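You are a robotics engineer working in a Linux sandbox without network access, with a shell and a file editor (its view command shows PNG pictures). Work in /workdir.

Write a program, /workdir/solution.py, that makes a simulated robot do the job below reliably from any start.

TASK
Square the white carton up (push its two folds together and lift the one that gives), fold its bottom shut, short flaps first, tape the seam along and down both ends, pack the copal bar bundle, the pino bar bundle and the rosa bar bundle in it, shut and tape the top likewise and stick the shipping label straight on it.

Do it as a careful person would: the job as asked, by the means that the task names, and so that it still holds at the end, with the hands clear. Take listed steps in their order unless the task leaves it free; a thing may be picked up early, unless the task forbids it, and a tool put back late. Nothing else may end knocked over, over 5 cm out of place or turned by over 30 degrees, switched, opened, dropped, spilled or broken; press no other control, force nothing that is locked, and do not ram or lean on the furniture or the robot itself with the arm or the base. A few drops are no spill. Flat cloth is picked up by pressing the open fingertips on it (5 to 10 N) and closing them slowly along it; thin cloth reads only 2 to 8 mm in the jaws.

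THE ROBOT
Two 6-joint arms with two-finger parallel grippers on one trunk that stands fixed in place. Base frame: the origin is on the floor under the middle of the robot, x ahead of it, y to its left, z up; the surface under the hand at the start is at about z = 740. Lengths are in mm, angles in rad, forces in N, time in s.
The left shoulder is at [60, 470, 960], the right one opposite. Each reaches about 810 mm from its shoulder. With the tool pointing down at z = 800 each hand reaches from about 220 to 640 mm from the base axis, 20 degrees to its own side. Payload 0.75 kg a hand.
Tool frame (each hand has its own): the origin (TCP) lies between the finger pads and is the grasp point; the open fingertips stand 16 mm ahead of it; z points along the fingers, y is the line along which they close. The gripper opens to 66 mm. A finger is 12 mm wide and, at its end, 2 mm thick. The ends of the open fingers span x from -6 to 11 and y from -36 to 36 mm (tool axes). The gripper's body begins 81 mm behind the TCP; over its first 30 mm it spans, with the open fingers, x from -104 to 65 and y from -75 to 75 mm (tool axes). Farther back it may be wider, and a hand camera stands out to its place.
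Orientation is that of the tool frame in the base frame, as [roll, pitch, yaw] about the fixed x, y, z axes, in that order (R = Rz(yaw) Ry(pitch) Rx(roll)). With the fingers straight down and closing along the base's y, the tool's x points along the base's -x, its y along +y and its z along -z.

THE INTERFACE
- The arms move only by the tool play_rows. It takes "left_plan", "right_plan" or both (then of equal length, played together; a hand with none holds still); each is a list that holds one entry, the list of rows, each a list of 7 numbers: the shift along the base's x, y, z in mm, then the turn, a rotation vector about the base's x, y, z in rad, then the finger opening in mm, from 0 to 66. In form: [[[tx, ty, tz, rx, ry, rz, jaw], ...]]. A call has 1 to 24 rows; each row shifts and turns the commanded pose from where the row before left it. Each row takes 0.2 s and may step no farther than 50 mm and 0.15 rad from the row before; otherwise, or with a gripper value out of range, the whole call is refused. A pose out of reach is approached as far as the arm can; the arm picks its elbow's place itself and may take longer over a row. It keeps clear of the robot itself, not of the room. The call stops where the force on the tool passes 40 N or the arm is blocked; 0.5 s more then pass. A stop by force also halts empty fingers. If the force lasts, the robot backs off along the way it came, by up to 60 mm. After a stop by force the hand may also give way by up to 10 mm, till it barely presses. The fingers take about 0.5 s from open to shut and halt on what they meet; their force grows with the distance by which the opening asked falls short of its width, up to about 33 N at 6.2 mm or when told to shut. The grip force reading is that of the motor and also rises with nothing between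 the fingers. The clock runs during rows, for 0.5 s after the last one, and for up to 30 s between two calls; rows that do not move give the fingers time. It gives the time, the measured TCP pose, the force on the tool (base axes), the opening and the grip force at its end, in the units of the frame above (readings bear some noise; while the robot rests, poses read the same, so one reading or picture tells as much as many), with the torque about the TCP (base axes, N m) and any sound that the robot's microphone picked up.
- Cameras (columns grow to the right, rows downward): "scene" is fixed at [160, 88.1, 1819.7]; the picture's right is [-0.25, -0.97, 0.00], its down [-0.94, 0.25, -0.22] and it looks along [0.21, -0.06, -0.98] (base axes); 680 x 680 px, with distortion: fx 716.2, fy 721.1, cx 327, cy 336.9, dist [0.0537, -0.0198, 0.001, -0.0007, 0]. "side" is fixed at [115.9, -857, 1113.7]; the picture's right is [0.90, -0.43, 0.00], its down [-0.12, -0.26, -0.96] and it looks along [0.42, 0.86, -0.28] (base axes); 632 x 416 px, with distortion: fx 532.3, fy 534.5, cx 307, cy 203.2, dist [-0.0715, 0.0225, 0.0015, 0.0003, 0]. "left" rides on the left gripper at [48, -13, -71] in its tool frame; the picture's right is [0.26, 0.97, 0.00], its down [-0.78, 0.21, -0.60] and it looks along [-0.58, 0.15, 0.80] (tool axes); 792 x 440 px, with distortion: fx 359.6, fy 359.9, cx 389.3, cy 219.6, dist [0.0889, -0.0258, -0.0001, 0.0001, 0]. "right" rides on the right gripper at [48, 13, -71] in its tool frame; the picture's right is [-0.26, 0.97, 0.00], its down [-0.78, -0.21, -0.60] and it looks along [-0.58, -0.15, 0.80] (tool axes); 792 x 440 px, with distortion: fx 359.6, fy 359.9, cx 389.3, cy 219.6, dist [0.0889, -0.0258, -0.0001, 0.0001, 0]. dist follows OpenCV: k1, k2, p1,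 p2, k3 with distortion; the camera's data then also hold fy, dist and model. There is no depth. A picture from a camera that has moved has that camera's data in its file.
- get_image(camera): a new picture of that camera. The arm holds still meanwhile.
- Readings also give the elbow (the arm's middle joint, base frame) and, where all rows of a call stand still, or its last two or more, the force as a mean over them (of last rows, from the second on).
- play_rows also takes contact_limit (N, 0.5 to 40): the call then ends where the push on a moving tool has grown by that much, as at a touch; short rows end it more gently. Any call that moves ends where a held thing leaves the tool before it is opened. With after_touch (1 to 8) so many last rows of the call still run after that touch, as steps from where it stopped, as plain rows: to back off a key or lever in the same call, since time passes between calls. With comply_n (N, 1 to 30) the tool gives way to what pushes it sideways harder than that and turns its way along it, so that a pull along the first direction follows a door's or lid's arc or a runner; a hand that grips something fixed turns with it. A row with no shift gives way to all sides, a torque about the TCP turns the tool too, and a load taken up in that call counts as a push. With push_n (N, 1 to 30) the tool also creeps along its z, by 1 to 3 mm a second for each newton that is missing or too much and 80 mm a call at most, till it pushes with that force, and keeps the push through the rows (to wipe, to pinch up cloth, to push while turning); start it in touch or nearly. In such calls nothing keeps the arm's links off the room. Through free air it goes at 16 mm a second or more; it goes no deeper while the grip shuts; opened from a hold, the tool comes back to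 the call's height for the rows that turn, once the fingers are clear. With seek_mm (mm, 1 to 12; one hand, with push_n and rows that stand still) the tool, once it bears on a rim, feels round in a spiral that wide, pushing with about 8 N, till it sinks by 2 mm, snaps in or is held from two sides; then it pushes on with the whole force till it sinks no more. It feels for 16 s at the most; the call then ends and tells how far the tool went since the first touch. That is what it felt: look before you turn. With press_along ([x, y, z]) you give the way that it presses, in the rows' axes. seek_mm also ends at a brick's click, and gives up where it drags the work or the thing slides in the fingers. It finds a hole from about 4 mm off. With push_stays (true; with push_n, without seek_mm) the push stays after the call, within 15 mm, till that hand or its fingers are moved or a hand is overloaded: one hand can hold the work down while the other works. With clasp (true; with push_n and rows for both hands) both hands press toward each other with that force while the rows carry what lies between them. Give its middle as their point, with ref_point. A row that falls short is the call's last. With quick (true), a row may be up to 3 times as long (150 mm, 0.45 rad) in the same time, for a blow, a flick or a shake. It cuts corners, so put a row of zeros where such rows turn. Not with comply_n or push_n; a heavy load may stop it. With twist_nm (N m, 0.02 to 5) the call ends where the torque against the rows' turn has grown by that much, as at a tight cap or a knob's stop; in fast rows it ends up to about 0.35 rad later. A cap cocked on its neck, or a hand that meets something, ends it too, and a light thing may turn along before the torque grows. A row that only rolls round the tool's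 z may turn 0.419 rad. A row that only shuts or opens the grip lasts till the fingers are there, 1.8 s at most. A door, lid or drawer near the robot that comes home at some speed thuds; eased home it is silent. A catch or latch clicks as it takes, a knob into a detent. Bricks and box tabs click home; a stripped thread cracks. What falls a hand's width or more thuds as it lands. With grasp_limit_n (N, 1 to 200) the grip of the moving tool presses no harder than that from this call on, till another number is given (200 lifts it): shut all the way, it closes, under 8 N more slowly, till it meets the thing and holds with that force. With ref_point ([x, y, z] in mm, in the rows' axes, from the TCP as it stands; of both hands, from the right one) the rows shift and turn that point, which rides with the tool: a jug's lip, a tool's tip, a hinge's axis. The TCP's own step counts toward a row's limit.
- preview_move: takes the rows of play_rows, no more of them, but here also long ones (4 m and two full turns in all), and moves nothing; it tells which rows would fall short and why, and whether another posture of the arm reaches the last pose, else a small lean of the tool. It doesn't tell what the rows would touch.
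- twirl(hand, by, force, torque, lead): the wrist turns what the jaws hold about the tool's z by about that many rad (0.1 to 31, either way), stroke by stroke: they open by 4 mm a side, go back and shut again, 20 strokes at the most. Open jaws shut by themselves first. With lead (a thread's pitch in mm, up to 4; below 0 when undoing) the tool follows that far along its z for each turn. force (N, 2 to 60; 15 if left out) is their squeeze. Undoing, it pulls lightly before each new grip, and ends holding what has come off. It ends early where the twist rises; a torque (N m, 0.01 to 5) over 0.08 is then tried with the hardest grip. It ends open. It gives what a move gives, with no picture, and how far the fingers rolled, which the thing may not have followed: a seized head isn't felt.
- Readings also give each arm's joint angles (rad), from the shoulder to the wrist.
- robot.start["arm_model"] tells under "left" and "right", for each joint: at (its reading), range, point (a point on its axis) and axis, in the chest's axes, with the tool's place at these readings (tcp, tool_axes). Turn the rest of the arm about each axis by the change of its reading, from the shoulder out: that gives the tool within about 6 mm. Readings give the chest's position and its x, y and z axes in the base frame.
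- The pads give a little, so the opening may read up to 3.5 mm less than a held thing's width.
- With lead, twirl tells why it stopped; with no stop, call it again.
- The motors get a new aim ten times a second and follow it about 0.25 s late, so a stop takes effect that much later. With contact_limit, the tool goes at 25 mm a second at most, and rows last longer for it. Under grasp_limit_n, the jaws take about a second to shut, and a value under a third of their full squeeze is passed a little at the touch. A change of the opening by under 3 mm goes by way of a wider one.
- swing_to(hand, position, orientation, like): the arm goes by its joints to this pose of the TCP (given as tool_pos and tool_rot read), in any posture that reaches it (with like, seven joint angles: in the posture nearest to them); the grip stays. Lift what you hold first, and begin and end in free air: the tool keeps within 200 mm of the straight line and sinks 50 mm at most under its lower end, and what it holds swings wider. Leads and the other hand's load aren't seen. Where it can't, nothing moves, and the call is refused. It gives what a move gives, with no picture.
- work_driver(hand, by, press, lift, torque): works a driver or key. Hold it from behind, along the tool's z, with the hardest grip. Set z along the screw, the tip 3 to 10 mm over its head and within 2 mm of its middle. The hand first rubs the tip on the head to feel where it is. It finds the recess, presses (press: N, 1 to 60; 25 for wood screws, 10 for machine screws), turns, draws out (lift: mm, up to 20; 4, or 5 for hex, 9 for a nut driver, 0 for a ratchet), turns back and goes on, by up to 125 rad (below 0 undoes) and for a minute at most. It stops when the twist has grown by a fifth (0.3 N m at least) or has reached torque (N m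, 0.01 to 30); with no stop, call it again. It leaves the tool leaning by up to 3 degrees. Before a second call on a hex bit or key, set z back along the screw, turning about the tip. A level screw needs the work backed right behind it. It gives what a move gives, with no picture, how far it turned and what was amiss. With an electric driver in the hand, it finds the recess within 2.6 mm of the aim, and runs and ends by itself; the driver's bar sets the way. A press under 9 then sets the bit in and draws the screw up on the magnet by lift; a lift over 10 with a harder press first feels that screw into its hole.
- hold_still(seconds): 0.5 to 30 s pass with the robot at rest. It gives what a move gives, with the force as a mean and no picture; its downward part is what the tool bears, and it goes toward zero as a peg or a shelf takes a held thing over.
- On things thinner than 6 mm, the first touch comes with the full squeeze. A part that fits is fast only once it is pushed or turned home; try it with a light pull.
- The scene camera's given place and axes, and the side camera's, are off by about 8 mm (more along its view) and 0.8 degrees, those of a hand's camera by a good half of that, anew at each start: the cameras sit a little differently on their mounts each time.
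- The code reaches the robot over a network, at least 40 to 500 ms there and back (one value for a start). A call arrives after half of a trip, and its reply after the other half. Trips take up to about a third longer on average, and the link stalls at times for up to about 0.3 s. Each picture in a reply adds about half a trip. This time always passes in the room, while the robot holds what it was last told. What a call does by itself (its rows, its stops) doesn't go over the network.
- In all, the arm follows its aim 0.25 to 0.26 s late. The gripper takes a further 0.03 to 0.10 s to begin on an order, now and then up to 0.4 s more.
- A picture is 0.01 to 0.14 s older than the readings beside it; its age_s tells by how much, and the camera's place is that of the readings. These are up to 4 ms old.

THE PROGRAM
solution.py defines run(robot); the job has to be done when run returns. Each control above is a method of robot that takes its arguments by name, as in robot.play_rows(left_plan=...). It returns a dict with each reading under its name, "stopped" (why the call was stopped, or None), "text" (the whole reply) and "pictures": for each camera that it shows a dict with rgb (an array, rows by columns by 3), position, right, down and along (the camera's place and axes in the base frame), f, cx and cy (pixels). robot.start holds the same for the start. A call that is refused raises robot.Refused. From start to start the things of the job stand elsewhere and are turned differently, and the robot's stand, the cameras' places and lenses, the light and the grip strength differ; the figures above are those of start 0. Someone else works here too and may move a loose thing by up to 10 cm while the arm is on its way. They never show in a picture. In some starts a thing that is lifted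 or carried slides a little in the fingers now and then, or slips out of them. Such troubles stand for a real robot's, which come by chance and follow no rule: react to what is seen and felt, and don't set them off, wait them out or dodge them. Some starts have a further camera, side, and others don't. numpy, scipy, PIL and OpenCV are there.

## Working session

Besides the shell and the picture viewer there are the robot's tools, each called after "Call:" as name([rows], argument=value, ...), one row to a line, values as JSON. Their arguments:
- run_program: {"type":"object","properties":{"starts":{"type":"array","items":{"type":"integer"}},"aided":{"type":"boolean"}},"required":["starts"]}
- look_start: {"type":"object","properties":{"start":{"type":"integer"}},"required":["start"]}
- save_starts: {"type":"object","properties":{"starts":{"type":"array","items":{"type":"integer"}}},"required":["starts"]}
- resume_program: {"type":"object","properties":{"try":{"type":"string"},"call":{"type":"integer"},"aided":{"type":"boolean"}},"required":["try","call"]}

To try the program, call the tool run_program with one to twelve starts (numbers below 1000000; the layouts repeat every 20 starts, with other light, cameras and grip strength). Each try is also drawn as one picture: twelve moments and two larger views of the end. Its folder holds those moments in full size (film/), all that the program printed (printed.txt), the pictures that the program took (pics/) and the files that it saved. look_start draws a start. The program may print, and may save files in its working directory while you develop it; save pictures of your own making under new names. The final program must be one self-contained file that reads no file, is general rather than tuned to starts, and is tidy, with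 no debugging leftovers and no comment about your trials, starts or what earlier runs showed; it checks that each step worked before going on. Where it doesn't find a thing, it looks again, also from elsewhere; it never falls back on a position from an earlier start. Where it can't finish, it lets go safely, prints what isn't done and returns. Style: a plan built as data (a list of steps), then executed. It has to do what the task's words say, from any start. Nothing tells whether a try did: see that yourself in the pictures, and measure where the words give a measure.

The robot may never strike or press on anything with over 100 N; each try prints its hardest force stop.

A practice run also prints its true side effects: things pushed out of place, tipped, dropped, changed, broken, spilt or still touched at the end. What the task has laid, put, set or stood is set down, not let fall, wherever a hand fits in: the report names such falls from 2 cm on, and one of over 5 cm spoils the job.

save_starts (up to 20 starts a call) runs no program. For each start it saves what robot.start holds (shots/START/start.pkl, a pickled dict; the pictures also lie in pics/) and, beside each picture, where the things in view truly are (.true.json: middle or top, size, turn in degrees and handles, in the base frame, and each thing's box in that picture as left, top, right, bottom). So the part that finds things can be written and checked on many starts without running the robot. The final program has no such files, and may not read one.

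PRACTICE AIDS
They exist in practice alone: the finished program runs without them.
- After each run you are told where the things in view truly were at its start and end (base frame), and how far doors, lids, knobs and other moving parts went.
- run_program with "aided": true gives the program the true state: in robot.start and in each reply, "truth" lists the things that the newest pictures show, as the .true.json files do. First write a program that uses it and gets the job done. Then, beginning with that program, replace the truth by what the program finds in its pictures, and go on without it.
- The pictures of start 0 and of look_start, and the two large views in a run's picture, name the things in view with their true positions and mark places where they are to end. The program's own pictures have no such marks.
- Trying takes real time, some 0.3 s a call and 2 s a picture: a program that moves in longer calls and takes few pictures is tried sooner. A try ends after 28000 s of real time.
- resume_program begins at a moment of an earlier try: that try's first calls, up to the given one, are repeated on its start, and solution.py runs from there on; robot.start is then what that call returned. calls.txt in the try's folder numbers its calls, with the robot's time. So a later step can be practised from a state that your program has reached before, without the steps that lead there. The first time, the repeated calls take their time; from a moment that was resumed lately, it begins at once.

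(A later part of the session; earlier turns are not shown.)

```bash
cd /workdir/dev; cat src/60_carton*; cat src/35_room*
```

```text
# ---------------------------------------------------------------- steps: handling the carton

@Motion("drag the flat carton", (25, 38, 47), (25, 10, 38), (0, 45, -45, 85, -85), (190, 130, None), (1, 3, 0.4))
def dragging(rig, place, left_tilt, right_tilt, across, along, bend):
    def at(arm, carton, up=0, **way):
        foot, u, n = carton.axes
        spot = u * (-90 if arm is rig.left else along) + n * across if along else u * WIDTH / 2
        tip = foot + spot + Z * (FLOOR + 1 + up)
        return Way(tip=tip, R=leaning(arm.toward(tip), left_tilt if arm is rig.left else right_tilt, -Z), **way)

    start, path, arms = rig.carton, rig.carton.sliding(place, bend), rig.arms if along else [rig.right]
    yield {arm: [at(arm, start, 85 + WIDTH * sin(start.opened), jaw=0, hop=True)] for arm in arms}
    yield {arm: [at(arm, start, 8), at(arm, start, push=-10 * Z, rows=3),
                 *(at(arm, carton, push=-10 * Z, speed=60, leaves=carton) for carton in path), stay(),
                 at(arm, path[-1], 10, rows=2), at(arm, path[-1], 90)] for arm in arms}


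def by_flap(start, path, turned, shift, tilt, sense):
    """One hand's routes over an upper flap, onto it, and with it along a path; turned tells which flap."""
    def at(carton, up=0, **way):
        point, normal = carton.on_flap(heading(carton.yaw + turned), bent, 46)
        along = unit(np.cross(Z, normal))
        return Way(tip=point + along * shift + Z * up, R=leaning(along, tilt, along * sense), **way)

    bent = np.clip(start.fold(heading(start.yaw + turned)), -15, 15)
    return ([at(start, 70, jaw=44, hop=True)], [at(start, speed=80), stay(), stay(3, jaw=0)],
            [*(at(carton, 7, speed=100, leaves=carton) for carton in (start, *path)),
             at(path[-1], rows=2), stay(3, jaw=30), at(path[-1], 50, speed=100)])


@Motion("carry the carton by a long flap", (0, 20, -20, 35, -35), (1, -1))
def taking_over(rig, place, tilt, sense):
    for route in by_flap(rig.carton, rig.carton.sliding(place), -90, -60, tilt, sense):
        yield {rig.left: route}


@Motion("carry the carton by its short flaps", (35, 45, 20), (0, 20, 35, -20), (1, -1), (1, -1))
def carrying(rig, place, left_tilt, right_tilt, left_sense, right_sense):
    start, skew = rig.carton, np.clip(rig.carton.opened - 90, -22, 22)
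    path = changed(start, opened=90).sliding(place)
    path += [changed(start, opened=90 - skew).placed(*place)] * int(abs(skew)) + path[-1:]
    for routes in zip(by_flap(start, path, 180, -20, left_tilt, left_sense),
                      by_flap(start, path, 0, -20, right_tilt, right_sense)):
        yield dict(zip(rig.arms, routes))


@Motion("slide the carton", (33, 40), (43, 35, 25))
def clasping(rig, place, left_tilt, right_tilt, depth=60):
    def routes(arm, tilt, sense, edge, jaw):
        inward = u * arm.side
        R = leaning(inward, tilt, Z * sense)

        def at(carton, gap, force=0, up=0, **way):
            grip = start.grip(foot + Z * (start.rim - depth) - inward * (END + CARD / 2 + gap) - R[:, 0] * edge, R)
            return carton.gripped(grip, Z * up, jaw=jaw, push=carton.axes[1] * arm.side * force, **way)

        return ([at(start, 35, up=85, hop=True)],
                [at(start, 10), at(start, 0, 10, speed=15), stay(),
                 *(at(carton, 0, 10, 3, speed=80, leaves=carton) for carton in path),
                 at(path[-1], 12, speed=40), at(path[-1], 45, up=100)])

    start, (foot, u, _), path = rig.carton, rig.carton.axes, rig.carton.sliding(place)
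    for both in zip(routes(rig.left, left_tilt, -1, -6, 0), routes(rig.right, right_tilt, 1, 11, 50)):
        yield dict(zip(rig.arms, both))


@Motion("push the carton back", (35, 43, 25, 15), (60, 35, 15))
def shoving(rig, arm, place, tilt, depth):
    for phase in clasping.phases(rig, place, tilt, tilt, depth):
        yield {arm: phase[arm]}


def shove(rig, place):
    """Push the carton along its length toward a place, with one hand."""
    carton, u = rig.carton, rig.carton.axes[1]
    along = (place - carton.place) @ u
    check(carton.stands and abs(along) > 15, "there is no room for the carton")
    arm = rig.left if along > 0 else rig.right
    rig.park(rig.other(arm))
    rig.go(*approach(rig, "carton", shoving, arm, carton.place + along * u))


# As the carton opens: the angle, the right hand's push along and down, the left hand's, and the speed.
OPENING = ((5, 27, 0, 23, 5, 15), (10, 27, -2, 23, 5, 14), (20, 22, -2, 21, 5, 40), (32, 13, -2, 13, 5, 40),
           (45, 10, 0, 10, 4, 50), (60, 8, 2, 8, 4, 50), (70, 7, 5, 7, 4, 50))
OVERFOLD = (98, 3, 18), (110, 1, 15), (122, 0, 12), (134, 0, 11)


@Motion("square the carton", (33, 40, 26), (25, 20, 30), (-15, 10), (46, 43))
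def squaring(rig, left_tilt, right_tilt, across, last_tilt):
    carton, (left, right), (foot, u, n) = rig.carton, rig.arms, rig.carton.axes
    stop = foot + n * across - u * (LENGTH / 2 + 2)
    hinge = foot + n * across + u * (LENGTH / 2 + 2) + 2 * Z

    def fold(angle):
        return hinge + WIDTH * (u * cos(angle) + Z * sin(angle))

    def lifting(angle, along, down, speed=50):
        return Way(tip=fold(angle), push=-u * along - Z * down, speed=speed, leaves=changed(carton, opened=angle))

    def opening(stages):
        return {left: [stay(), *(Way(push=u * along - Z * down) for *_, along, down, _ in stages)],
                right: [stay(), *(lifting(*stage[:3], stage[5]) for stage in stages)]}

    opened = Carton.opened if carton.flat else carton.opened
    start, stages = fold(opened), [stage for stage in OPENING if stage[0] > opened] or OPENING[-1:]
    yield {left: [Way(tip=stop - 12 * u + 90 * Z, R=leaning(u, left_tilt, -n), jaw=0, hop=True)],
           right: [Way(tip=start + 14 * u + 90 * Z, R=leaning(-u, right_tilt, -n), jaw=0, hop=True)]}
    yield {left: [Way(tip=stop - 12 * u + 16 * Z), Way(by=-12 * Z, rows=3)],
           right: [Way(tip=start + 14 * u + 10 * Z), Way(by=-12 * Z)]}
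    yield {arm: [Way(by=-11 * Z)] for arm in rig.arms}   # as far as they may feel for the bench
    yield {left: [Way(tip=stop - 12 * u), Way(tip=stop + 2 * u, speed=15), stay()],
           right: [Way(tip=start + 14 * u, speed=15), Way(tip=start - 2 * u), stay()]}
    squeeze = u * stages[0][1]
    yield {left: [Way(push=squeeze / 5 - 5 * Z), Way(push=0.9 * squeeze - 5 * Z, rows=4)],
           right: [Way(push=-squeeze / 5), Way(push=-squeeze)]}
    yield opening(stages[:-3])
    yield opening(stages[-3:])
    yield {left: [Way(tip=stop + u + 5 * Z, R=leaning(u, last_tilt, -n), push=7 * u, speed=60)]}   # clear of the wall
    yield {left: [Way(push=5 * u), Way(push=2 * u)], right: [lifting(80, 6, 12), lifting(90, 5, 20)]}
    yield {left: [Way(by=15 * Z - 20 * u), Way(by=110 * Z - 105 * u)]}
    yield {right: [*(lifting(*stage) for stage in OVERFOLD), stay(42),
                   lifting(120, 0, 8), lifting(105, 0, 5), lifting(97, 0, 0),
                   Way(by=8 * u + 25 * Z, speed=60, leaves=changed(carton, opened=88))]}


def square_up(rig):
    """Push the folds together, lift the one that gives, and overfold so that the carton stays square."""
    if rig.carton.opened < 80:
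        down, _, touch, squeeze, begin, *lift, leave, overfold = approach(rig, "carton", squaring)
        carton, (left, right), u = rig.carton, rig.arms, rig.carton.axes[1]
        rig.go(down)
        floors = rig.feel_down(left, right) if carton.flat else dict.fromkeys(rig.arms, 0)
        floors[right] += rig.fold_trim
        rig.go({arm: [changed(way, by=Z * floors[arm]) for way in touch[arm][:2]] for arm in rig.arms})
        rig.trim(right, touch[right][1].tip[2] + floors[right])
        touching = {arm: [Way(*arm.goal, speed=50)] for arm in rig.arms}
        rig.go(squeeze)
        if norm(right.pose[0] - right.goal[0]) > 15:
            rig.fold_trim -= 1.2
            raise Trouble("the finger slips over the fold")
        rig.go(begin)
        if norm(left.tip - right.tip) > LENGTH + WIDTH - 6:
            rig.go(touching)
            rig.note(carton)
            rig.fold_trim += 1.2
            raise Trouble("the fold does not give")
        rig.go(*lift)
        if right.pose[0][2] < right.goal[0][2] - 7:   # the finger has slid down the wall: back into the fold's notch
            rig.go({right: [Way(by=4 * Z, push=-4 * u, rows=5), stay(), lift[-1][right][-1]]})
        rig.go(leave, overfold)
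        locate(rig, "carton")
    check(rig.carton.opened > 80, "the carton is not square")


@Motion("stand the carton up", (0, -15, 15, -30, 30), (0, 25, -25), (0, -30, 30), (38, 35))
def upending(rig, place, swivel, ahead, aside, slant):
    lying = changed(rig.carton, opened=max(rig.carton.opened, 80))
    start = lying.shifted(6 * lying.R[:, 1])   # the finger's flank meets the upper flap and sets the grip's depth
    grip = start.parts[5].p + (0, 1.1 * slant - 64, -4), frame(vec(0, sin(slant), -cos(slant)), -Y)
    shift = place + (ahead, aside, swivel - 180) - start.place
    path = [start.rolled(*(start.p[:2] + t * shift[:2]), t * shift[2], -90 * t, 2 + 9 * t) for t in fractions(10)]
    before, after = (carton.R @ grip[1][:, 2] for carton in (start, path[-1]))
    yield {rig.right: [lying.gripped(grip, 70 * Z - 75 * before, jaw=36, hop=True)]}
    yield {rig.right: [lying.gripped(grip, -75 * before), lying.gripped(grip, -8 * before, speed=90),
                       start.gripped(grip, speed=30), stay(), stay(3, jaw=0),
                       *(carton.brought(grip) for carton in path), path[-1].shifted(-10 * Z).brought(grip, rows=2),
                       stay(3, jaw=30), path[-1].gripped(grip, 10 * Z - 60 * after), Way(by=50 * Z)]}


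def stand_up(rig):
    """Take the squared carton by a short bottom flap and stand it on its top flaps."""
    if not rig.carton.stands:
        rig.park(rig.left)
        place, _ = TAPING.best_place(rig.supposing(rig.carton.rolled(0, 0, 180, -90)))
        rig.go(*approach(rig, "carton", upending, place))
        locate(rig, "carton")
    check(rig.carton.stands and rig.carton.upper == BOTTOM, "the carton does not stand bottom up")


@Motion("turn the carton over", (0, -15, 15, -30), (26, 32), (-1, 1))
def turning(rig, swivel, slope, side):
    start, (left, right), (foot, u, n) = rig.carton, rig.arms, rig.carton.axes
    lid = foot + side * 46 * n + Z * (start.rim + 7)   # beside the tape

    def grip(dip=0):
        return start.grip(foot + 86 * u + side * SIDE * n + 20 * Z, leaning(-u, 90 - slope + dip, -Z))

    path = {t: start.rolled(*start.p[:2], swivel * t, 180 * side * t, 2 + 4 * t) for t in fractions(20)}
    end = path[1].shifted(-6 * Z).folded(path[1].wall(u), 20)   # the inner finger pushes a short flap aside
    yield {left: [Way(tip=lid + 30 * Z, R=leaning(heading(-70), 35, -Z), jaw=0, hop=True)],
           right: [start.gripped(grip(), 50 * u + 80 * Z, jaw=26, hop=True), start.gripped(grip(), 50 * u + 40 * Z)]}
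    yield {left: [Way(tip=lid + 2 * Z), Way(tip=lid - 2 * Z, push=-20 * Z, rows=3)],
           right: [start.gripped(grip(), 45 * u), stay(), start.gripped(grip(), 25 * u, speed=30),
                   start.gripped(grip(), push=-4 * u, speed=30), stay(), stay(3, jaw=0)]}
    yield {left: [Way(by=30 * Z), Way(by=80 * Z + 160 * Y)]}
    yield {right: [*(carton.brought(grip(75 * max(t - 0.8, 0))) for t, carton in path.items()), end.brought(grip(15))]}
    yield {right: [stay(3, jaw=16), Way(by=30 * Z + 8 * u, speed=80),
                   Way(by=70 * Z + 10 * u, R=end.gripped(grip(35)).R, speed=80)]}


def turn_over(rig):
    """Roll the carton over by a top flap; the left hand takes it over before the right lets go."""
    if rig.carton.upper == BOTTOM:
        *roll, let_go = approach(rig, "carton", turning)
        before = rig.carton
        rig.go(*roll)
        lag = rig.right.pose[0] - rig.right.goal[0]
        if lag[2] > 14:   # an edge of the carton has stuck on the bench
            rig.go({rig.right: [Way(by=lag + 15 * Z, speed=80), stay(3), Way(*rig.right.goal, speed=40), stay()]})
        if shows_tape(rig.glance(), before, before.foot + Z * before.rim, Z):
            rig.note(before)
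            raise Trouble("the carton has not come along")
        take, carry = approach(rig, "carton", taking_over, PACKING.best_place(rig)[0], free=[rig.left])
        rig.go(take, let_go, {rig.right: [Way(by=60 * Z - 50 * rig.right.toward(rig.right.tip))]}, carry)
        locate(rig, "carton")
    check(rig.carton.stands and rig.carton.upper == TOP, "the carton does not stand top up")


# ---------------------------------------------------------------- room to move

DOWN = frame(-Z, -X)
STAND = Block((-115, 0, 733), (300, 700, 100))
ARM_FEET = [Drum((60, y, 833), (radius, radius, height)) for y in (470, -470)
            for radius, height in ((120, 67), (80, 187))]
FINGER_BALLS = vec((2, 0, 9, 6), (3, 4, -8, 8), (4, 8, -28, 11), (11, 11, -50, 13), (0, 12, -72, 14),
                   (-7, 4, -8, 8), (-16, 8, -28, 10), (-26, 11, -50, 13))
HAND_BALLS = vec(*((0, y, -96, 15) for y in (-60, -35, 35, 60)),
                 *((x, y, -96, 15) for x in (-20, 20) for y in (-25, 0, 25)),
                 (48, 13, -83, 17), (48, -13, -83, 17), (-52, 0, -118, 22), (-84, 0, -108, 24),
                 (0, 0, -130, 32), (0, 0, -165, 28), (0, 0, -200, 32))
FOREARM_BALLS = 7
AMPLE = 10   # mm of room beyond which no better variant is sought


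def parked(arm):
    return vec(320, 500 * arm.side, 1060), DOWN


def poses(arm, route, count=0):
    """Positions, rotations and jaws along a list of ways, kept up for at least count entries."""
    states = [(*arm.goal, arm.jaw, NO_PUSH)]
    for way in route + [stay()] * (count - len(route)):
        states.append(way.after(*states[-1]))
    return [vec(column) for column in zip(*states[1:])][:3]


def balls(arm, p, R, jaw, cargo=None):
    """Spheres (x, y, z, radius) for the forearm, hand, fingers and cargo in each of the poses."""
    finger = FINGER_BALLS + np.outer(jaw, [0, 0.5, 0, 0])[:, None]
    parts = [np.tile(HAND_BALLS, (len(p), 1, 1)), finger, finger * [1, -1, 1, 1]]
    if cargo is not None:
        parts.append(np.tile(np.insert(cargo, 3, 5, axis=1), (len(p), 1, 1)))
    hand = np.concatenate(parts, 1)
    hand[..., :3] = p[:, None] + hand[..., :3] @ R.transpose(0, 2, 1)
    q = arm.ik(p, R)
    elbow = arm.shoulder + about_z(-arm.side * q[:, 0]) @ about_y(q[:, 1]) @ UPPER_ARM
    fore = np.linspace(elbow, p - HAND * R[..., 2], FOREARM_BALLS, endpoint=False, axis=1)
    return np.concatenate([np.insert(fore, 3, 30, axis=2), hand], 1)


def whole_arm(arm, read, jaw):
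    """Spheres that cover all of an arm at those readings, with no gaps between them."""
    joints, _, (p, R) = arm.chain(read + arm.offsets)
    body = balls(arm, p[None], R[None], [jaw])[0]
    fingers = [np.linspace([*(p + R @ (2, side * (jaw / 2 + 1), 11)), 6.5],
                           [*(p + R @ (0, side * (jaw / 2 + 20), -70)), 24], 16) for side in (1, -1)]
    limbs = [np.linspace([*a, 45], [*b, 45], 9) for a, b in zip((joints[0] - 130 * Z, *joints[1:3]), joints[1:4])]
    return np.concatenate([body[FOREARM_BALLS:FOREARM_BALLS + len(HAND_BALLS)], *fingers, *limbs])


def clearance(thing, blocks):
    """The gap between a thing and the nearest of the blocks, if that is less than 60 mm."""
    points = thing.points()
    size = norm(points - thing.p).max() + 60
    return min([60] + [block.distance(points).min() for block in blocks if block.distance(thing.p) < size])


def margins(ways, blocks=(), touched=(), cargo=None):
    """Yield the margins, in mm, by which {arm: [Way, ...]} stay in reach and clear of things.

    Fingers and cargo, but no other part, may meet the bench and the blocks that are touched.
    """
    count, bodies = max(map(len, ways.values())), []
    for arm, route in ways.items():
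        p, R, jaw = poses(arm, route, count)
        yield arm.slack(p, R)
        q = arm.ik(p, R)
        leaps = np.abs(np.diff(q, axis=0, prepend=q[:1]))
        leaps[[i for i, way in enumerate(route) if way.hop]] = 0
        yield 60 * (1.6 - leaps)
        bodies.append(balls(arm, p, R, jaw, (cargo or {}).get(arm)))
    for body in bodies:
        bare = body[:, :FOREARM_BALLS + len(HAND_BALLS)]
        yield 4 * (bare[..., 2] - bare[..., 3] - TABLE)   # heights are known best
        for some, part in ((STAND, *ARM_FEET, *blocks), body), (touched, bare):
            for block in some:
                yield block.distance(part[..., :3]) - part[..., 3]
    for a, b in itertools.combinations(bodies, 2):
        yield norm(a[:, :, None, :3] - b[:, None, :, :3]) - a[:, :, None, 3] - b[:, None, :, 3] - 6


def passage(ways, blocks, cargo):
    """The least margin of a move, where a tight place at its very start or end is no fault."""
    steps = np.max([norm(np.diff(poses(arm, route, max(map(len, ways.values())))[0], axis=0))
                    for arm, route in ways.items()], 0)
    gone = np.r_[0, np.cumsum(steps + 5)]
    near_start, near_end = np.clip(1.5 - gone / 60, 0, 1), np.clip(1.5 - (gone[-1] - gone) / 60, 0, 1)
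    least = np.inf
    for margin in margins(ways, blocks, cargo=cargo):
        m = margin.reshape(len(gone), -1).min(1)
        excuse = np.maximum(np.maximum(near_start, m == m[0]) * max(12 - m[0], 0),
                            np.maximum(near_end, m == m[-1]) * max(12 - m[-1], 0))
        least = min(least, (m + excuse).min())
    return least


def within_reach(arm, p, R):
    """The pose, or one near it that the arm can take."""
    stretch = p - HAND * R[:, 2] - arm.shoulder
    q = arm.ik(p - unit(stretch) * max(norm(stretch) - REACH + 14, 0), R) - arm.offsets
    return arm.fk(np.clip(q, JOINT_MIN + 0.045, JOINT_MAX - 0.045) + arm.offsets)


def detours(arm, p, R, jaw, speed):
    """Routes of a free hand to a pose, turning its joints evenly, the plainest first."""
    def lifted(p, R, up, back=0):
        return within_reach(arm, p + Z * up + unit((parked(arm)[0] - p) * [1, 1, 0] + 1e-3) * back, R)

    def through(*vias):
        route, stops = [], (arm.goal, *vias, (p, R))
        for a, b in zip(stops, stops[1:]):
            qa, qb = arm.ik(*a), arm.ik(*b)
            count = int(norm((qb - qa) * [1.3, 1.3, 1, 0.8, 1, 0.8]) / 0.13) + 1
            for t in fractions(count):
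                here = arm.fk(qa + t * (qb - qa))
                sag = a[0][2] + t * (b[0][2] - a[0][2]) - here[0][2]
                route.append(Way(*(lifted(*here, sag) if sag > 2 else here), jaw, speed=speed))
        return route

    here = arm.goal
    return [through(), through(lifted(*here, 70), lifted(p, R, 50)),
            through(lifted(*here, 160), lifted(p, R, 130)),
            through(lifted(*here, 50), lifted(*here, 110, 130), lifted(p, R, 110, 130), lifted(p, R, 50)),
            through(lifted(*here, 90), lifted(*here, 150, 90), parked(arm), lifted(p, R, 150, 90), lifted(p, R, 70))]


def best(margin, options, enough=-np.inf):
    """The first of the options with ample room, or else the one with the most, and that room.

    margin(option, enough) may cut its work short once it knows that it gives less than enough.
    """
    found, most = None, -np.inf
    for option in options:
        room = margin(option, max(most, enough))
        if room > most:
            found, most = option, room
        if most >= AMPLE:
            break
    return found, most


def least(rooms, enough):
    found = np.inf
    for room in rooms:
        found = min(found, np.min(room))
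        if found <= enough:
            break
    return found


def choose(what, margin, options):
    option, room = best(margin, options)
    if room < -3:
        raise Trouble(f"there is no room to {what}")
    return option


def mixes(*choices):
    """All combinations of the choices, those of early entries first."""
    picks = sorted(itertools.product(*(range(len(c)) for c in choices)), key=sum)
    return [tuple(c[i] for c, i in zip(choices, pick)) for pick in picks]


class Motion:
    """One thing to do with the hands, in variants.

    Put before a function that yields its phases, whose last arguments are picked from the choices.
    A makeshift variant counts as tight, however much room it has.
    """

    def __init__(self, purpose, *choices, touches=(), makeshift=lambda *option: False):
        self.purpose, self.options, self.touches, self.makeshift = purpose, mixes(*choices), touches, makeshift

    def __call__(self, phases):
        self.phases = phases
        return self

    def rooms(self, rig, *arguments):
        ways = {}
        for phase in self.phases(rig, *arguments):
            done = max(map(len, ways.values()), default=0)
            for arm, route in phase.items():
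                before = ways.get(arm, route[:1] * done)
                ways[arm] = before + [stay()] * (done - len(before)) + route
        states = dict.fromkeys(way.leaves for route in ways.values() for way in route if way.leaves)
        moved = {thing.name for thing in states}
        blocks = rig.blocks(*moved, *self.touches)
        yield from margins(ways, blocks, [b for name in self.touches for b in rig.things[name].firm_blocks()])
        for name in moved:
            before = clearance(rig.things[name], blocks + [STAND])
            gaps = (clearance(thing, blocks + [STAND]) for thing in states if thing.name == name)
            yield from (2 * gap - AMPLE for gap in gaps if gap < before - 1)

    def margin(self, rig, *arguments):
        def of(option, enough):
            most = 3 if self.makeshift(*option) else np.inf
            return least(itertools.chain([most], self.rooms(rig, *arguments, *option)), enough)

        return of

    def room(self, rig, *arguments, enough=-np.inf):
        return best(self.margin(rig, *arguments), self.options, enough)[1]

    def variant(self, rig, *arguments):
        return choose(self.purpose, self.margin(rig, *arguments), self.options)

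    def plan(self, rig, *arguments):
        return list(self.phases(rig, *arguments, *self.variant(rig, *arguments)))
```

```bash
cd /workdir/dev; cat src/65_flaps*
```

```text
# ---------------------------------------------------------------- steps: the flaps

@Motion("spread a long flap", (30, 40, 48), (0, 25, -25, 50, 75), (0, 90, -90))
def spreading(rig, arm, tilt, swivel, roll):
    carton = rig.carton
    outward = carton.axes[2] * arm.side
    R = leaning(level(swivel) @ -outward, tilt, -Z * arm.side) @ level(roll)

    def at(angle, force=0, gap=6, up=0, **way):
        point, normal = carton.on_flap(outward, -angle, 48)
        return Way(tip=point - gap * normal + Z * up, R=R, jaw=0, push=normal * force, speed=80, **way)

    yield {arm: [at(0, 0, 28, 70, hop=True), at(0, 0, 28), at(0, 0, 14), at(20, 4, 9),
                 *(at(angle, 7) for angle in (40, 55, 70, 85, 98)), stay(8, leaves=carton.folded(LONG, -85)),
                 at(80, 3), at(60, 0, 15), at(60, 0, 15, 90, leaves=carton.folded(LONG, -49))]}


def spread_long_flaps(rig):
    """Bend the long flaps outward, so that the hand fits between them."""
    if rig.carton.folds[LONG].max() > -35:
        rig.go({arm: spreading.plan(rig, arm)[0][arm] for arm in rig.arms})
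        locate(rig, "carton")
    check(rig.carton.folds[LONG].max() < -35, "the long flaps do not stay apart")


@Motion("fold the short flaps", (25, 30), (10, 14, 18), (5, 10, 0))
def short_folding(rig, left_tilt, last_tilt, right_tilt):
    def route(arm):
        outward = -u * arm.side

        def at(angle, force=0, up=0, **way):
            depth = 21 if arm is rig.left else 36   # any deeper, the hand would meet the long flaps
            point, normal = carton.on_flap(outward, angle, depth / max(-cos(angle), depth / 47))
            R, push = leaning(-u, right_tilt, -n), -normal * force
            if arm is rig.left:   # its fingers' straight flank faces the flap
                R = leaning(u, np.interp(angle, (90, 138), (left_tilt, last_tilt)), -u)
                point += outward * 0.4 * up - 2 * normal - R[:, 0] * np.interp(angle, (40, 80), (-3, 8))
                push -= Z * max(force - 5, 0)
            return Way(tip=point + 4 * normal + Z * up, R=R, jaw=0, push=push, **way)

        begin = min(carton.fold(outward), 0) - 22
        return [at(begin, up=70, hop=True), at(begin),
                *(at(angle, min(5, angle / 12), speed=70) for angle in (0, 20, 40, 60, 75, 90, 105)),
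                at(120, 7, speed=70), at(138, 10, speed=40), at(155, 11, speed=30), stay(52),
                at(115, 2), at(90), at(90, up=110, leaves=carton.folded(SHORT, 88))]

    carton, (_, u, n) = rig.carton, rig.carton.axes
    yield {arm: route(arm) for arm in rig.arms}


def fold_short_flaps(rig):
    """Fold both short flaps far into the carton, so that they spring back to level."""
    if rig.carton.folds[LONG].max() < 25:
        rig.go(*short_folding.plan(rig))
        locate(rig, "carton")
        check(rig.carton.folds[SHORT].min() > 80, "the short flaps do not stay down")


@Motion("fold the long flaps", (-35, -25, -45), (30, 45, 15, 0), (35, 42))
def long_folding(rig, left_swivel, right_swivel, tilt):
    carton, (_, u, n) = rig.carton, rig.carton.axes
    lean = level(left_swivel) @ u

    def at(arm, angle, force=0, up=0, out=0, roll=22, speed=60, **way):
        outward = n * arm.side
        point, normal = carton.on_flap(outward, angle, 47)
        thick = np.interp(angle, (0, 90), (1, 6.5) if arm is rig.left else (8, 4))
        tip = point - 20 * u + thick * normal + Z * up + outward * out
        if arm is rig.left:   # one finger folds; in the end the other holds the near flap too
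            R = turn(lean, -roll) @ leaning(lean, tilt, -Z)
            return Way(tip=tip - 28 * R[:, 1], R=R, jaw=54, push=-normal * force, speed=speed, **way)
        return Way(tip=tip, R=leaning(level(right_swivel) @ n, 35, Z), jaw=0, push=-normal * force, speed=speed, **way)

    def route(arm):
        rest = min(carton.fold(n * arm.side), 0)
        begin = rest - 20
        out = 30 * (begin < -35)
        return [at(arm, begin, 0, 85, out, hop=True), at(arm, begin, 0, 0, out, speed=150),
                at(arm, begin, speed=150),
                *(at(arm, angle, min(9, (angle - rest) / 8)) for angle in (rest, rest / 2, 0, 20, 40, 60, 75, 90, 90))]

    yield {arm: route(arm) for arm in rig.arms}
    yield {rig.left: [at(rig.left, 90, 7, roll=5, speed=80), at(rig.left, 90, 16, roll=0, speed=80),
                      stay(leaves=carton.folded(slice(4), 90))]}
    yield {rig.right: [Way(by=20 * Z - 20 * n), Way(by=70 * Z - 70 * n)]}


def fold_long_flaps(rig):
    """Fold both long flaps shut; the left hand goes on holding them."""
    rig.go(*long_folding.plan(rig))
    check(rig.left.tip[2] < TABLE + rig.carton.rim + 15, "the long flaps do not shut")
    locate(rig, "carton", free=[rig.right])
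    check(rig.carton.folds[LONG].min() > 78, "a long flap stands open")


# ---------------------------------------------------------------- steps: tape and label

SWIVELS = 0, -3, 3, -6, 6, -9, 9, -12, 12


def on_handle(gun, swivel):
    """Where the TCP and the tool are when they take the lying gun, and the direction to its head."""
    ahead = heading(gun.yaw + swivel)
    return gun.foot + 40 * heading(gun.yaw) + gun.height * Z, frame(-Z, ahead), ahead


@Motion("take the tape gun", SWIVELS, (0.7, 0.4), touches=("gun",))
def gun_taking(rig, swivel, reach):
    p, R, ahead = on_handle(rig.things["gun"], swivel)
    yield {rig.right: [Way(p + 110 * Z, R, 50, hop=True)]}
    yield {rig.right: [Way(p + 15 * Z), Way(p, rows=3), stay()]}
    yield {rig.right: [stay(6, jaw=0)]}
    yield {rig.right: [*(Way(p + 200 * (Z * sin(a) + ahead * reach * (1 - cos(a))), speed=100)
                         for a in (15, 30, 45, 60)), Way(by=30 * Z, speed=100), stay(2)]}
    yield {rig.right: [stay(3), Way(p + 270 * Z)]}


def take_gun(rig):
    """Lift the gun in a light grip, so that it swings head down till its handle meets the hand."""
    arm, gun = rig.right, rig.things["gun"]
    down, shut, lift, tighten = approach(rig, "gun", gun_taking, free=[arm])
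    rig.go(down)
    rig.trim(arm, arm.goal[0][2] - TIP)
    rig.go(shut, grasp_limit_n=13)
    check(17 < arm.width < 26, "the gun is not in the hand")
    arm.carried = 3.5, (vec(105, 15, 0) - gun.hold[0]) @ gun.hold[1] + TIP * Z
    rig.note(gun.held(arm.tip, arm.pose[1], gun.hold))
    rig.go(lift)
    rig.go(tighten, grasp_limit_n=200)
    check(17 < arm.width < 26, "the gun is not in the hand")


@Motion("lay the tape gun back", SWIVELS, (1, 0.6))
def gun_laying(rig, swivel, reach):
    gun = rig.things["gun"].homed
    p, R, ahead = on_handle(gun, swivel)
    p = p - 8 * ahead
    yield {rig.right: [gun.held(p + 244 * Z + 80 * reach * ahead, R, gun.hold).brought(gun.hold, hop=True),
                       *(Way(p + 205 * (Z * sin(a) + ahead * reach * (1 - cos(a))) + Z * a / 2, speed=80)
                         for a in (55, 45, 35, 25, 15, 7, 0)), stay()]}
    yield {rig.right: [stay(4, jaw=50, leaves=gun), Way(by=120 * Z)]}


def lay_gun_down(rig):
    arm, gun = rig.right, rig.things.get("gun")
    if arm.carried[0]:
        lower, leave = gun_laying.plan(rig.supposing(gun.homed))
        rig.go(lower)
        arm.carried = 0.0, Z
        rig.go(leave)
        locate(rig, "gun", rig.glance(arm), [arm])
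    elif gun and gun.hangs:   # it has slipped out and lies somewhere below, maybe on the wrong side
        rig.note(changed(gun, side=-1).placed(*gun.place))


@Motion("pick the fallen tape gun up", (0, 25, -25, 45, -45), (1, -1), (10, 30, 22, -10), (0.6, 0.1, 1, -0.6),
        touches=("gun",))
def gun_righting(rig, lean, sense, hang, reach):
    def at(gun, angle, reach, lean, up=0, **way):
        ahead = heading(gun.yaw)
        p = gun.foot + 249 * (Z * sin(angle) + ahead * reach * (1 - cos(angle))) + Z * up
        return Way(p, leaning(ahead * gun.side, lean, ahead * gun.side * sense), speed=100, **way)

    fallen, home, angles = rig.things["gun"], rig.things["gun"].homed, (80, 70, 60, 45, 30, 15, 6)
    top = at(home, 80, 1.1, hang, 35)
    hanging = changed(home, p=top.p, R=home.R @ turn(Y, 90))
    yield {rig.right: [at(fallen, 6, 0, lean, 110, jaw=50, hop=True)]}
    yield {rig.right: [at(fallen, 6, 0, lean, 15), at(fallen, 6, 0, lean, rows=3), stay(), stay(6, jaw=0),
                       *(at(fallen, a, reach, lean + (hang - lean) * a / 80) for a in angles[::-1]),
                       Way(by=35 * Z), stay(3)]}
    yield {rig.right: [stay(3), changed(top, hop=True, leaves=hanging), at(home, 80, 1.1, hang + 30, 35),
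                       *(at(home, a, 1.1, (hang + 30) * a / 80) for a in angles),
                       stay(), stay(4, jaw=50, leaves=home), Way(by=120 * Z)]}


@Motion("tip the tape gun over", (1, -1), (15, 35, -10), (0, 90, -90), touches=("gun",),
        makeshift=lambda side, *_: side < 0)
def gun_tipping(rig, side, tilt, roll):
    gun = rig.things["gun"]
    top, away = gun.blocks()[1].p + 33 * Z, -side * gun.R[:, 2]
    lying = changed(gun, side=side).placed(*gun.place + 47 * away - 24 * side * Z)
    R = leaning(rig.right.toward(top), tilt, -rig.right.toward(top)) @ level(roll)
    yield {rig.right: [Way(tip=top - 60 * away + 70 * Z, R=R, jaw=0, hop=True), Way(tip=top - 60 * away),
                       Way(tip=top + 18 * away, speed=30), stay(3), Way(by=90 * Z, leaves=lying)]}


def return_gun(rig):
    """Bring the gun to its place; if it has fallen, hang it head down by its handle and lay it on the right side."""
    lay_gun_down(rig)
    if rig.things["gun"].astray:
        locate(rig, "gun", free=[rig.right])
    if rig.things["gun"].side == 0:
        rig.go(*gun_tipping.plan(rig))
        locate(rig, "gun", free=[rig.right])
    if rig.things["gun"].astray:
        lift, lay = approach(rig, "gun", gun_righting, free=[rig.right])
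        rig.go(lift, grasp_limit_n=13)
        rig.go(lay, grasp_limit_n=200)
        locate(rig, "gun", rig.glance(rig.right), [rig.right])
    check(not rig.things["gun"].astray, "the gun is not in its place")


LEAST_STEEP = 68


def stroke(first, steep):
    """The roller's place along the seam and over the lid, the gun's lean, its push along and up, and the speed.

    The steeper the gun points at a wall, the less the push pries the jaws open. At speed 0 it dwells.
    """
    def dab(up):
        return (116, up, steep, -10, 0, 25), (116, up, steep, -10, 0, 0)

    return (((-150, 30, 5, 0, 0, 100),),
            ((-150, 30, 5, 0, 0, 100), (-136, -46, first, 0, 0, 100)),
            ((-115, -46, first, 8, 0, 30), (-115, -46, first, 8, 0, 0), (-116, -30, -65, 7, 2, 25),
             (-116, -12, -69, 8, 2, 25)),
            ((-116, 12, -69, 8, 2, 25), (-116, 30, -66, 6, 2, 25), (-110, 34, -48, 4, 2, 30),
             (-101, 30, -28, 3, 1, 30), (-93, 20, -18, 2, 0, 30), (-93, 10, -15, 0, -7, 30)),
            ((-50, 10, -12, 3, -7, 40),),
            ((20, 10, -12, 2, -7, 50), (90, 8, 25, 2, -7, 50), (110, 8, 35, 2, -6, 25), (128, 8, 55, 0, 0, 30),
             (131, -11, steep, 0, 0, 30), *dab(-11),
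             (127, -15, steep, 0, 0, 30), (124, -22, steep, 0, 0, 30),   # off the wall's rim again
             *dab(-22), *dab(-30), *dab(-37)),
            ((116, -34, steep - 3, -8, 0, 5), (115, -42, 40, -5, 0, 3), (116, -42, 24, -4, 0, 40)),
            ((160, -30, 10, 0, 0, 80), (180, 55, 5, 0, 0, 100)))


@Motion("tape the seam", (0, 3, -3, 5), (-60, -45), (48, 40), makeshift=lambda cant, *_: cant != 0)
def taping(rig, steep, cant, swivel, tilt):
    carton, gun, (foot, u, n) = rig.carton, rig.things["gun"], rig.carton.axes
    lid = foot + Z * (carton.rim + 2)

    def at(along, up, lean, push, lift, _):
        R = turn(u, cant) @ frame(-n, u * sin(lean) - Z * cos(lean))
        there = changed(gun, p=lid - u * along + Z * up - R @ gun.roller, R=R)
        return there.brought(gun.hold, push=gun.firmness * (Z * lift - u * push), speed=240)

    def stretch(*stages):
        route = []
        for a, b in zip(stages, stages[1:]):
            d = vec(b) - a
            count = int(max(norm(d[:2]) / (0.2 * b[5]), abs(d[2]) / 5, norm(d[3:5]) / 2)) + 1 if b[5] else 4
            route += [at(*(a + t * d)) for t in fractions(count)]
        return {rig.right: route + [stay()]}

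    beside = lid + 54 * n - 20 * u + 5 * Z
    stages = stroke(-55 if carton.upper == TOP else -65, steep)   # the roll has to clear the bench
    stretches = [stretch(before[-1], *some) for before, some in zip(stages, stages[1:])]
    yield {rig.right: [changed(at(*stages[0][0]), hop=True)]}
    yield from stretches[:4]
    yield {rig.left: [Way(tip=beside + 25 * Z, R=leaning(level(swivel) @ u, tilt, -Z), jaw=0, speed=90),
                      Way(tip=beside + 2 * Z, speed=90), Way(tip=beside, push=-20 * Z, rows=2, leaves=carton)]}
    yield from stretches[4:]


def press_harder(rig):
    gun = rig.things["gun"]
    if not gun.pries:
        rig.note(changed(gun, firmness=min(gun.firmness + 0.25, 1.5)))


def unrolls(rig, *phases):
    """Go through the phases; tell whether tape is heard to come off the roll."""
    rig.heard = ""
    rig.go(*phases)
    return "rip" in rig.heard


def tape_seam(rig):
    """Roll the tape up the right end, along the seam and down the left end, and cut it there."""
    steep = next((lean for lean in (78, 72) if taping.room(rig, lean, enough=6) > 6), LEAST_STEEP)
    (left, right), variant = rig.arms, (steep, *taping.variant(rig, steep))
    rig.go(next(taping.phases(rig, *variant)), {left: [Way(push=-22 * Z)]})
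    hold, width = grip_on(rig, right, "gun", Gun.hold, (5, 1, 5, 3, 4, 0.6), rig.glance(*rig.arms)), right.width
    check(hold, "the gun does not hang as it should")
    rig.note(changed(rig.things["gun"], hold=hold))
    for _ in range(3):
        _, lower, stick, climb, roll, *rest = taping.phases(rig, *variant)
        again = {right: [Way(by=15 * rig.carton.axes[1]), lower[right][-2]]}
        sticks = unrolls(rig, again if right.push.any() else lower, stick)
        gun = rig.note(changed(rig.things["gun"], pries=right.width > width + 0.8))
        if sticks or gun.pries:
            break
        press_harder(rig)
    rig.go(climb)
    for _ in range(2):
        lag = gun.held(right.tip, right.pose[1], hold).nose - rig.things["gun"].nose
        if norm(lag) > 20 or right.width > width + 0.55:   # caught under the flaps' ends
            rig.go({right: [Way(by=35 * Z, speed=30), stay(2), changed(climb[right][-2], speed=40), stay()]})
    check(unrolls(rig, roll), "the tape does not stick")
    if right.width > width + 2.5:
        rig.go({right: [changed(climb[right][-2], speed=40)]})
        raise Trouble("the gun is caught on the carton")
    rig.go({left: [Way(by=25 * Z, speed=90)]}, *rest, {left: [Way(by=30 * Z), Way(by=60 * Z + 100 * Y)]})
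    rig.note(changed(rig.things["gun"], pries=gun.pries))


def shows_tape(views, carton, point, normal):
    """Whether the carton's face is much less blue at a point than to its sides, in most views of it."""
    points, votes = point + np.outer((0, 42, -42), carton.axes[2]), 0
    for view in views:
        facing = unit(view.p - point) @ normal
        if view.shows(points).all() and facing > 0.25:
            red, _, blue = view.colours(points).T
            blueness = blue / red
            votes += facing * (0.72 - blueness[0] / blueness[1:].max())
    return votes > 0


def check_tape(rig):
    foot, u, _ = rig.carton.axes
    rig.go({arm: viewing.plan(rig, arm, foot + Z * rig.carton.rim - u * arm.side * 70, swivel)[0][arm]
            for arm, swivel in zip(rig.arms, (15, -60))})
    views = locate(rig, "carton", rig.glance(*rig.arms))
    carton, (foot, u, _) = rig.carton, rig.carton.axes
    lid = foot + Z * (carton.rim + 2)
    spots = [(lid + u * along, Z) for along in range(-100, 101, 20)]
    rig.tapings[carton.upper] += 1
    tail = (12, 30, 49) if rig.tapings[carton.upper] < 3 else (12, 30)   # after three strips, shorter ends do
    spots += [(lid + out * (END + 2) - Z * down, out) for out in (u, -u) for down in tail]
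    if not all(shows_tape(views, carton, *spot) for spot in spots):
        press_harder(rig)
        raise Trouble("the tape has gaps")


DROOP = 31   # degrees by which the label hangs down from the fingers


def label_place(carton):
    """The label, as it is to lie on the front top flap."""
    foot, u, _ = carton.axes
    return Label("label", foot - carton.R[:, 2] * 30 + Z * (carton.rim + 2), frame(Z, u))


def label_laying(rig, grip):
    """Phases that lay the label on the carton, far edge first, and press it on."""
    carton, (left, right), label = rig.carton, rig.arms, label_place(rig.carton)
    middle, u, flat = label.p, label.R[:, 0], label.gripped(grip)
    ahead = heading(yaw_of(flat.R[:, 2]))
    span = np.max((label.points(1000) - flat.tip) @ ahead)

    def arc(angle, up=0, **way):
        return Way(tip=flat.tip + span * (ahead * (1 - cos(angle)) + Z * sin(angle)) + Z * up, R=flat.R, **way)

    def over(along, up, force=0, **way):
        return Way(tip=middle + u * along + Z * up, R=leaning(-u, 12, -Z), jaw=30, push=-Z * force, speed=80, **way)

    yield {left: [arc(36, 55, hop=True), arc(36, 8), stay(2), *(arc(angle, speed=30) for angle in (34, 25, 15, 5))],
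           right: [over(110, 70, hop=True)]}
    yield {right: [over(25, 25), over(25, 2), over(25, -1, 10), stay(2, leaves=carton)]}
    yield {left: [Way(by=4 * Z, jaw=8), stay(2), Way(by=4 * Z - 30 * ahead, speed=30),
                  Way(by=30 * Z - 30 * ahead, speed=60), Way(by=80 * Z + 100 * Y)]}
    yield {right: [way for along in (0, -20, -38, 38) for way in
                   (Way(by=12 * Z, speed=80), over(along, 10), over(along, -1, 10), stay(2))] + [Way(by=100 * Z)]}


@Motion("stick the label on", (0, -15, 15, -30, -37), (65, 58), (1, -1), touches=("feeder", "carton"))
def labelling(rig, swivel, tilt, sense):
    label = rig.things["feeder"].label
    toward = heading(swivel)
    grip, back = (vec(-31, 0, 0), leaning(toward, tilt, np.cross(Z, toward) * sense)), -label.R @ toward
    yield {rig.left: [label.gripped(grip, 35 * back + 80 * Z, jaw=26, hop=True)]}
    yield {rig.left: [label.gripped(grip, 32 * back), label.gripped(grip, rows=4), stay(), stay(4, jaw=0),
                      Way(by=15 * Z + 5 * back, speed=30), Way(by=40 * Z + 30 * back, speed=40), Way(by=70 * Z)]}
    seen = heading(np.degrees(np.arctan2(sin(swivel) * cos(DROOP), cos(swivel))))   # from above, as it hangs
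    yield from label_laying(rig, (grip[0], leaning(seen, tilt, np.cross(Z, seen) * sense)))


def stick_label(rig):
    rig.park(rig.right)
    rig.go(*approach(rig, "feeder", labelling))
    views = locate(rig, "carton")
    over_tape = label_place(rig.carton).p + 15 * rig.carton.R[:, 2]
    check(not shows_tape(views, rig.carton, over_tape, Z), "the label is not on the carton")
```

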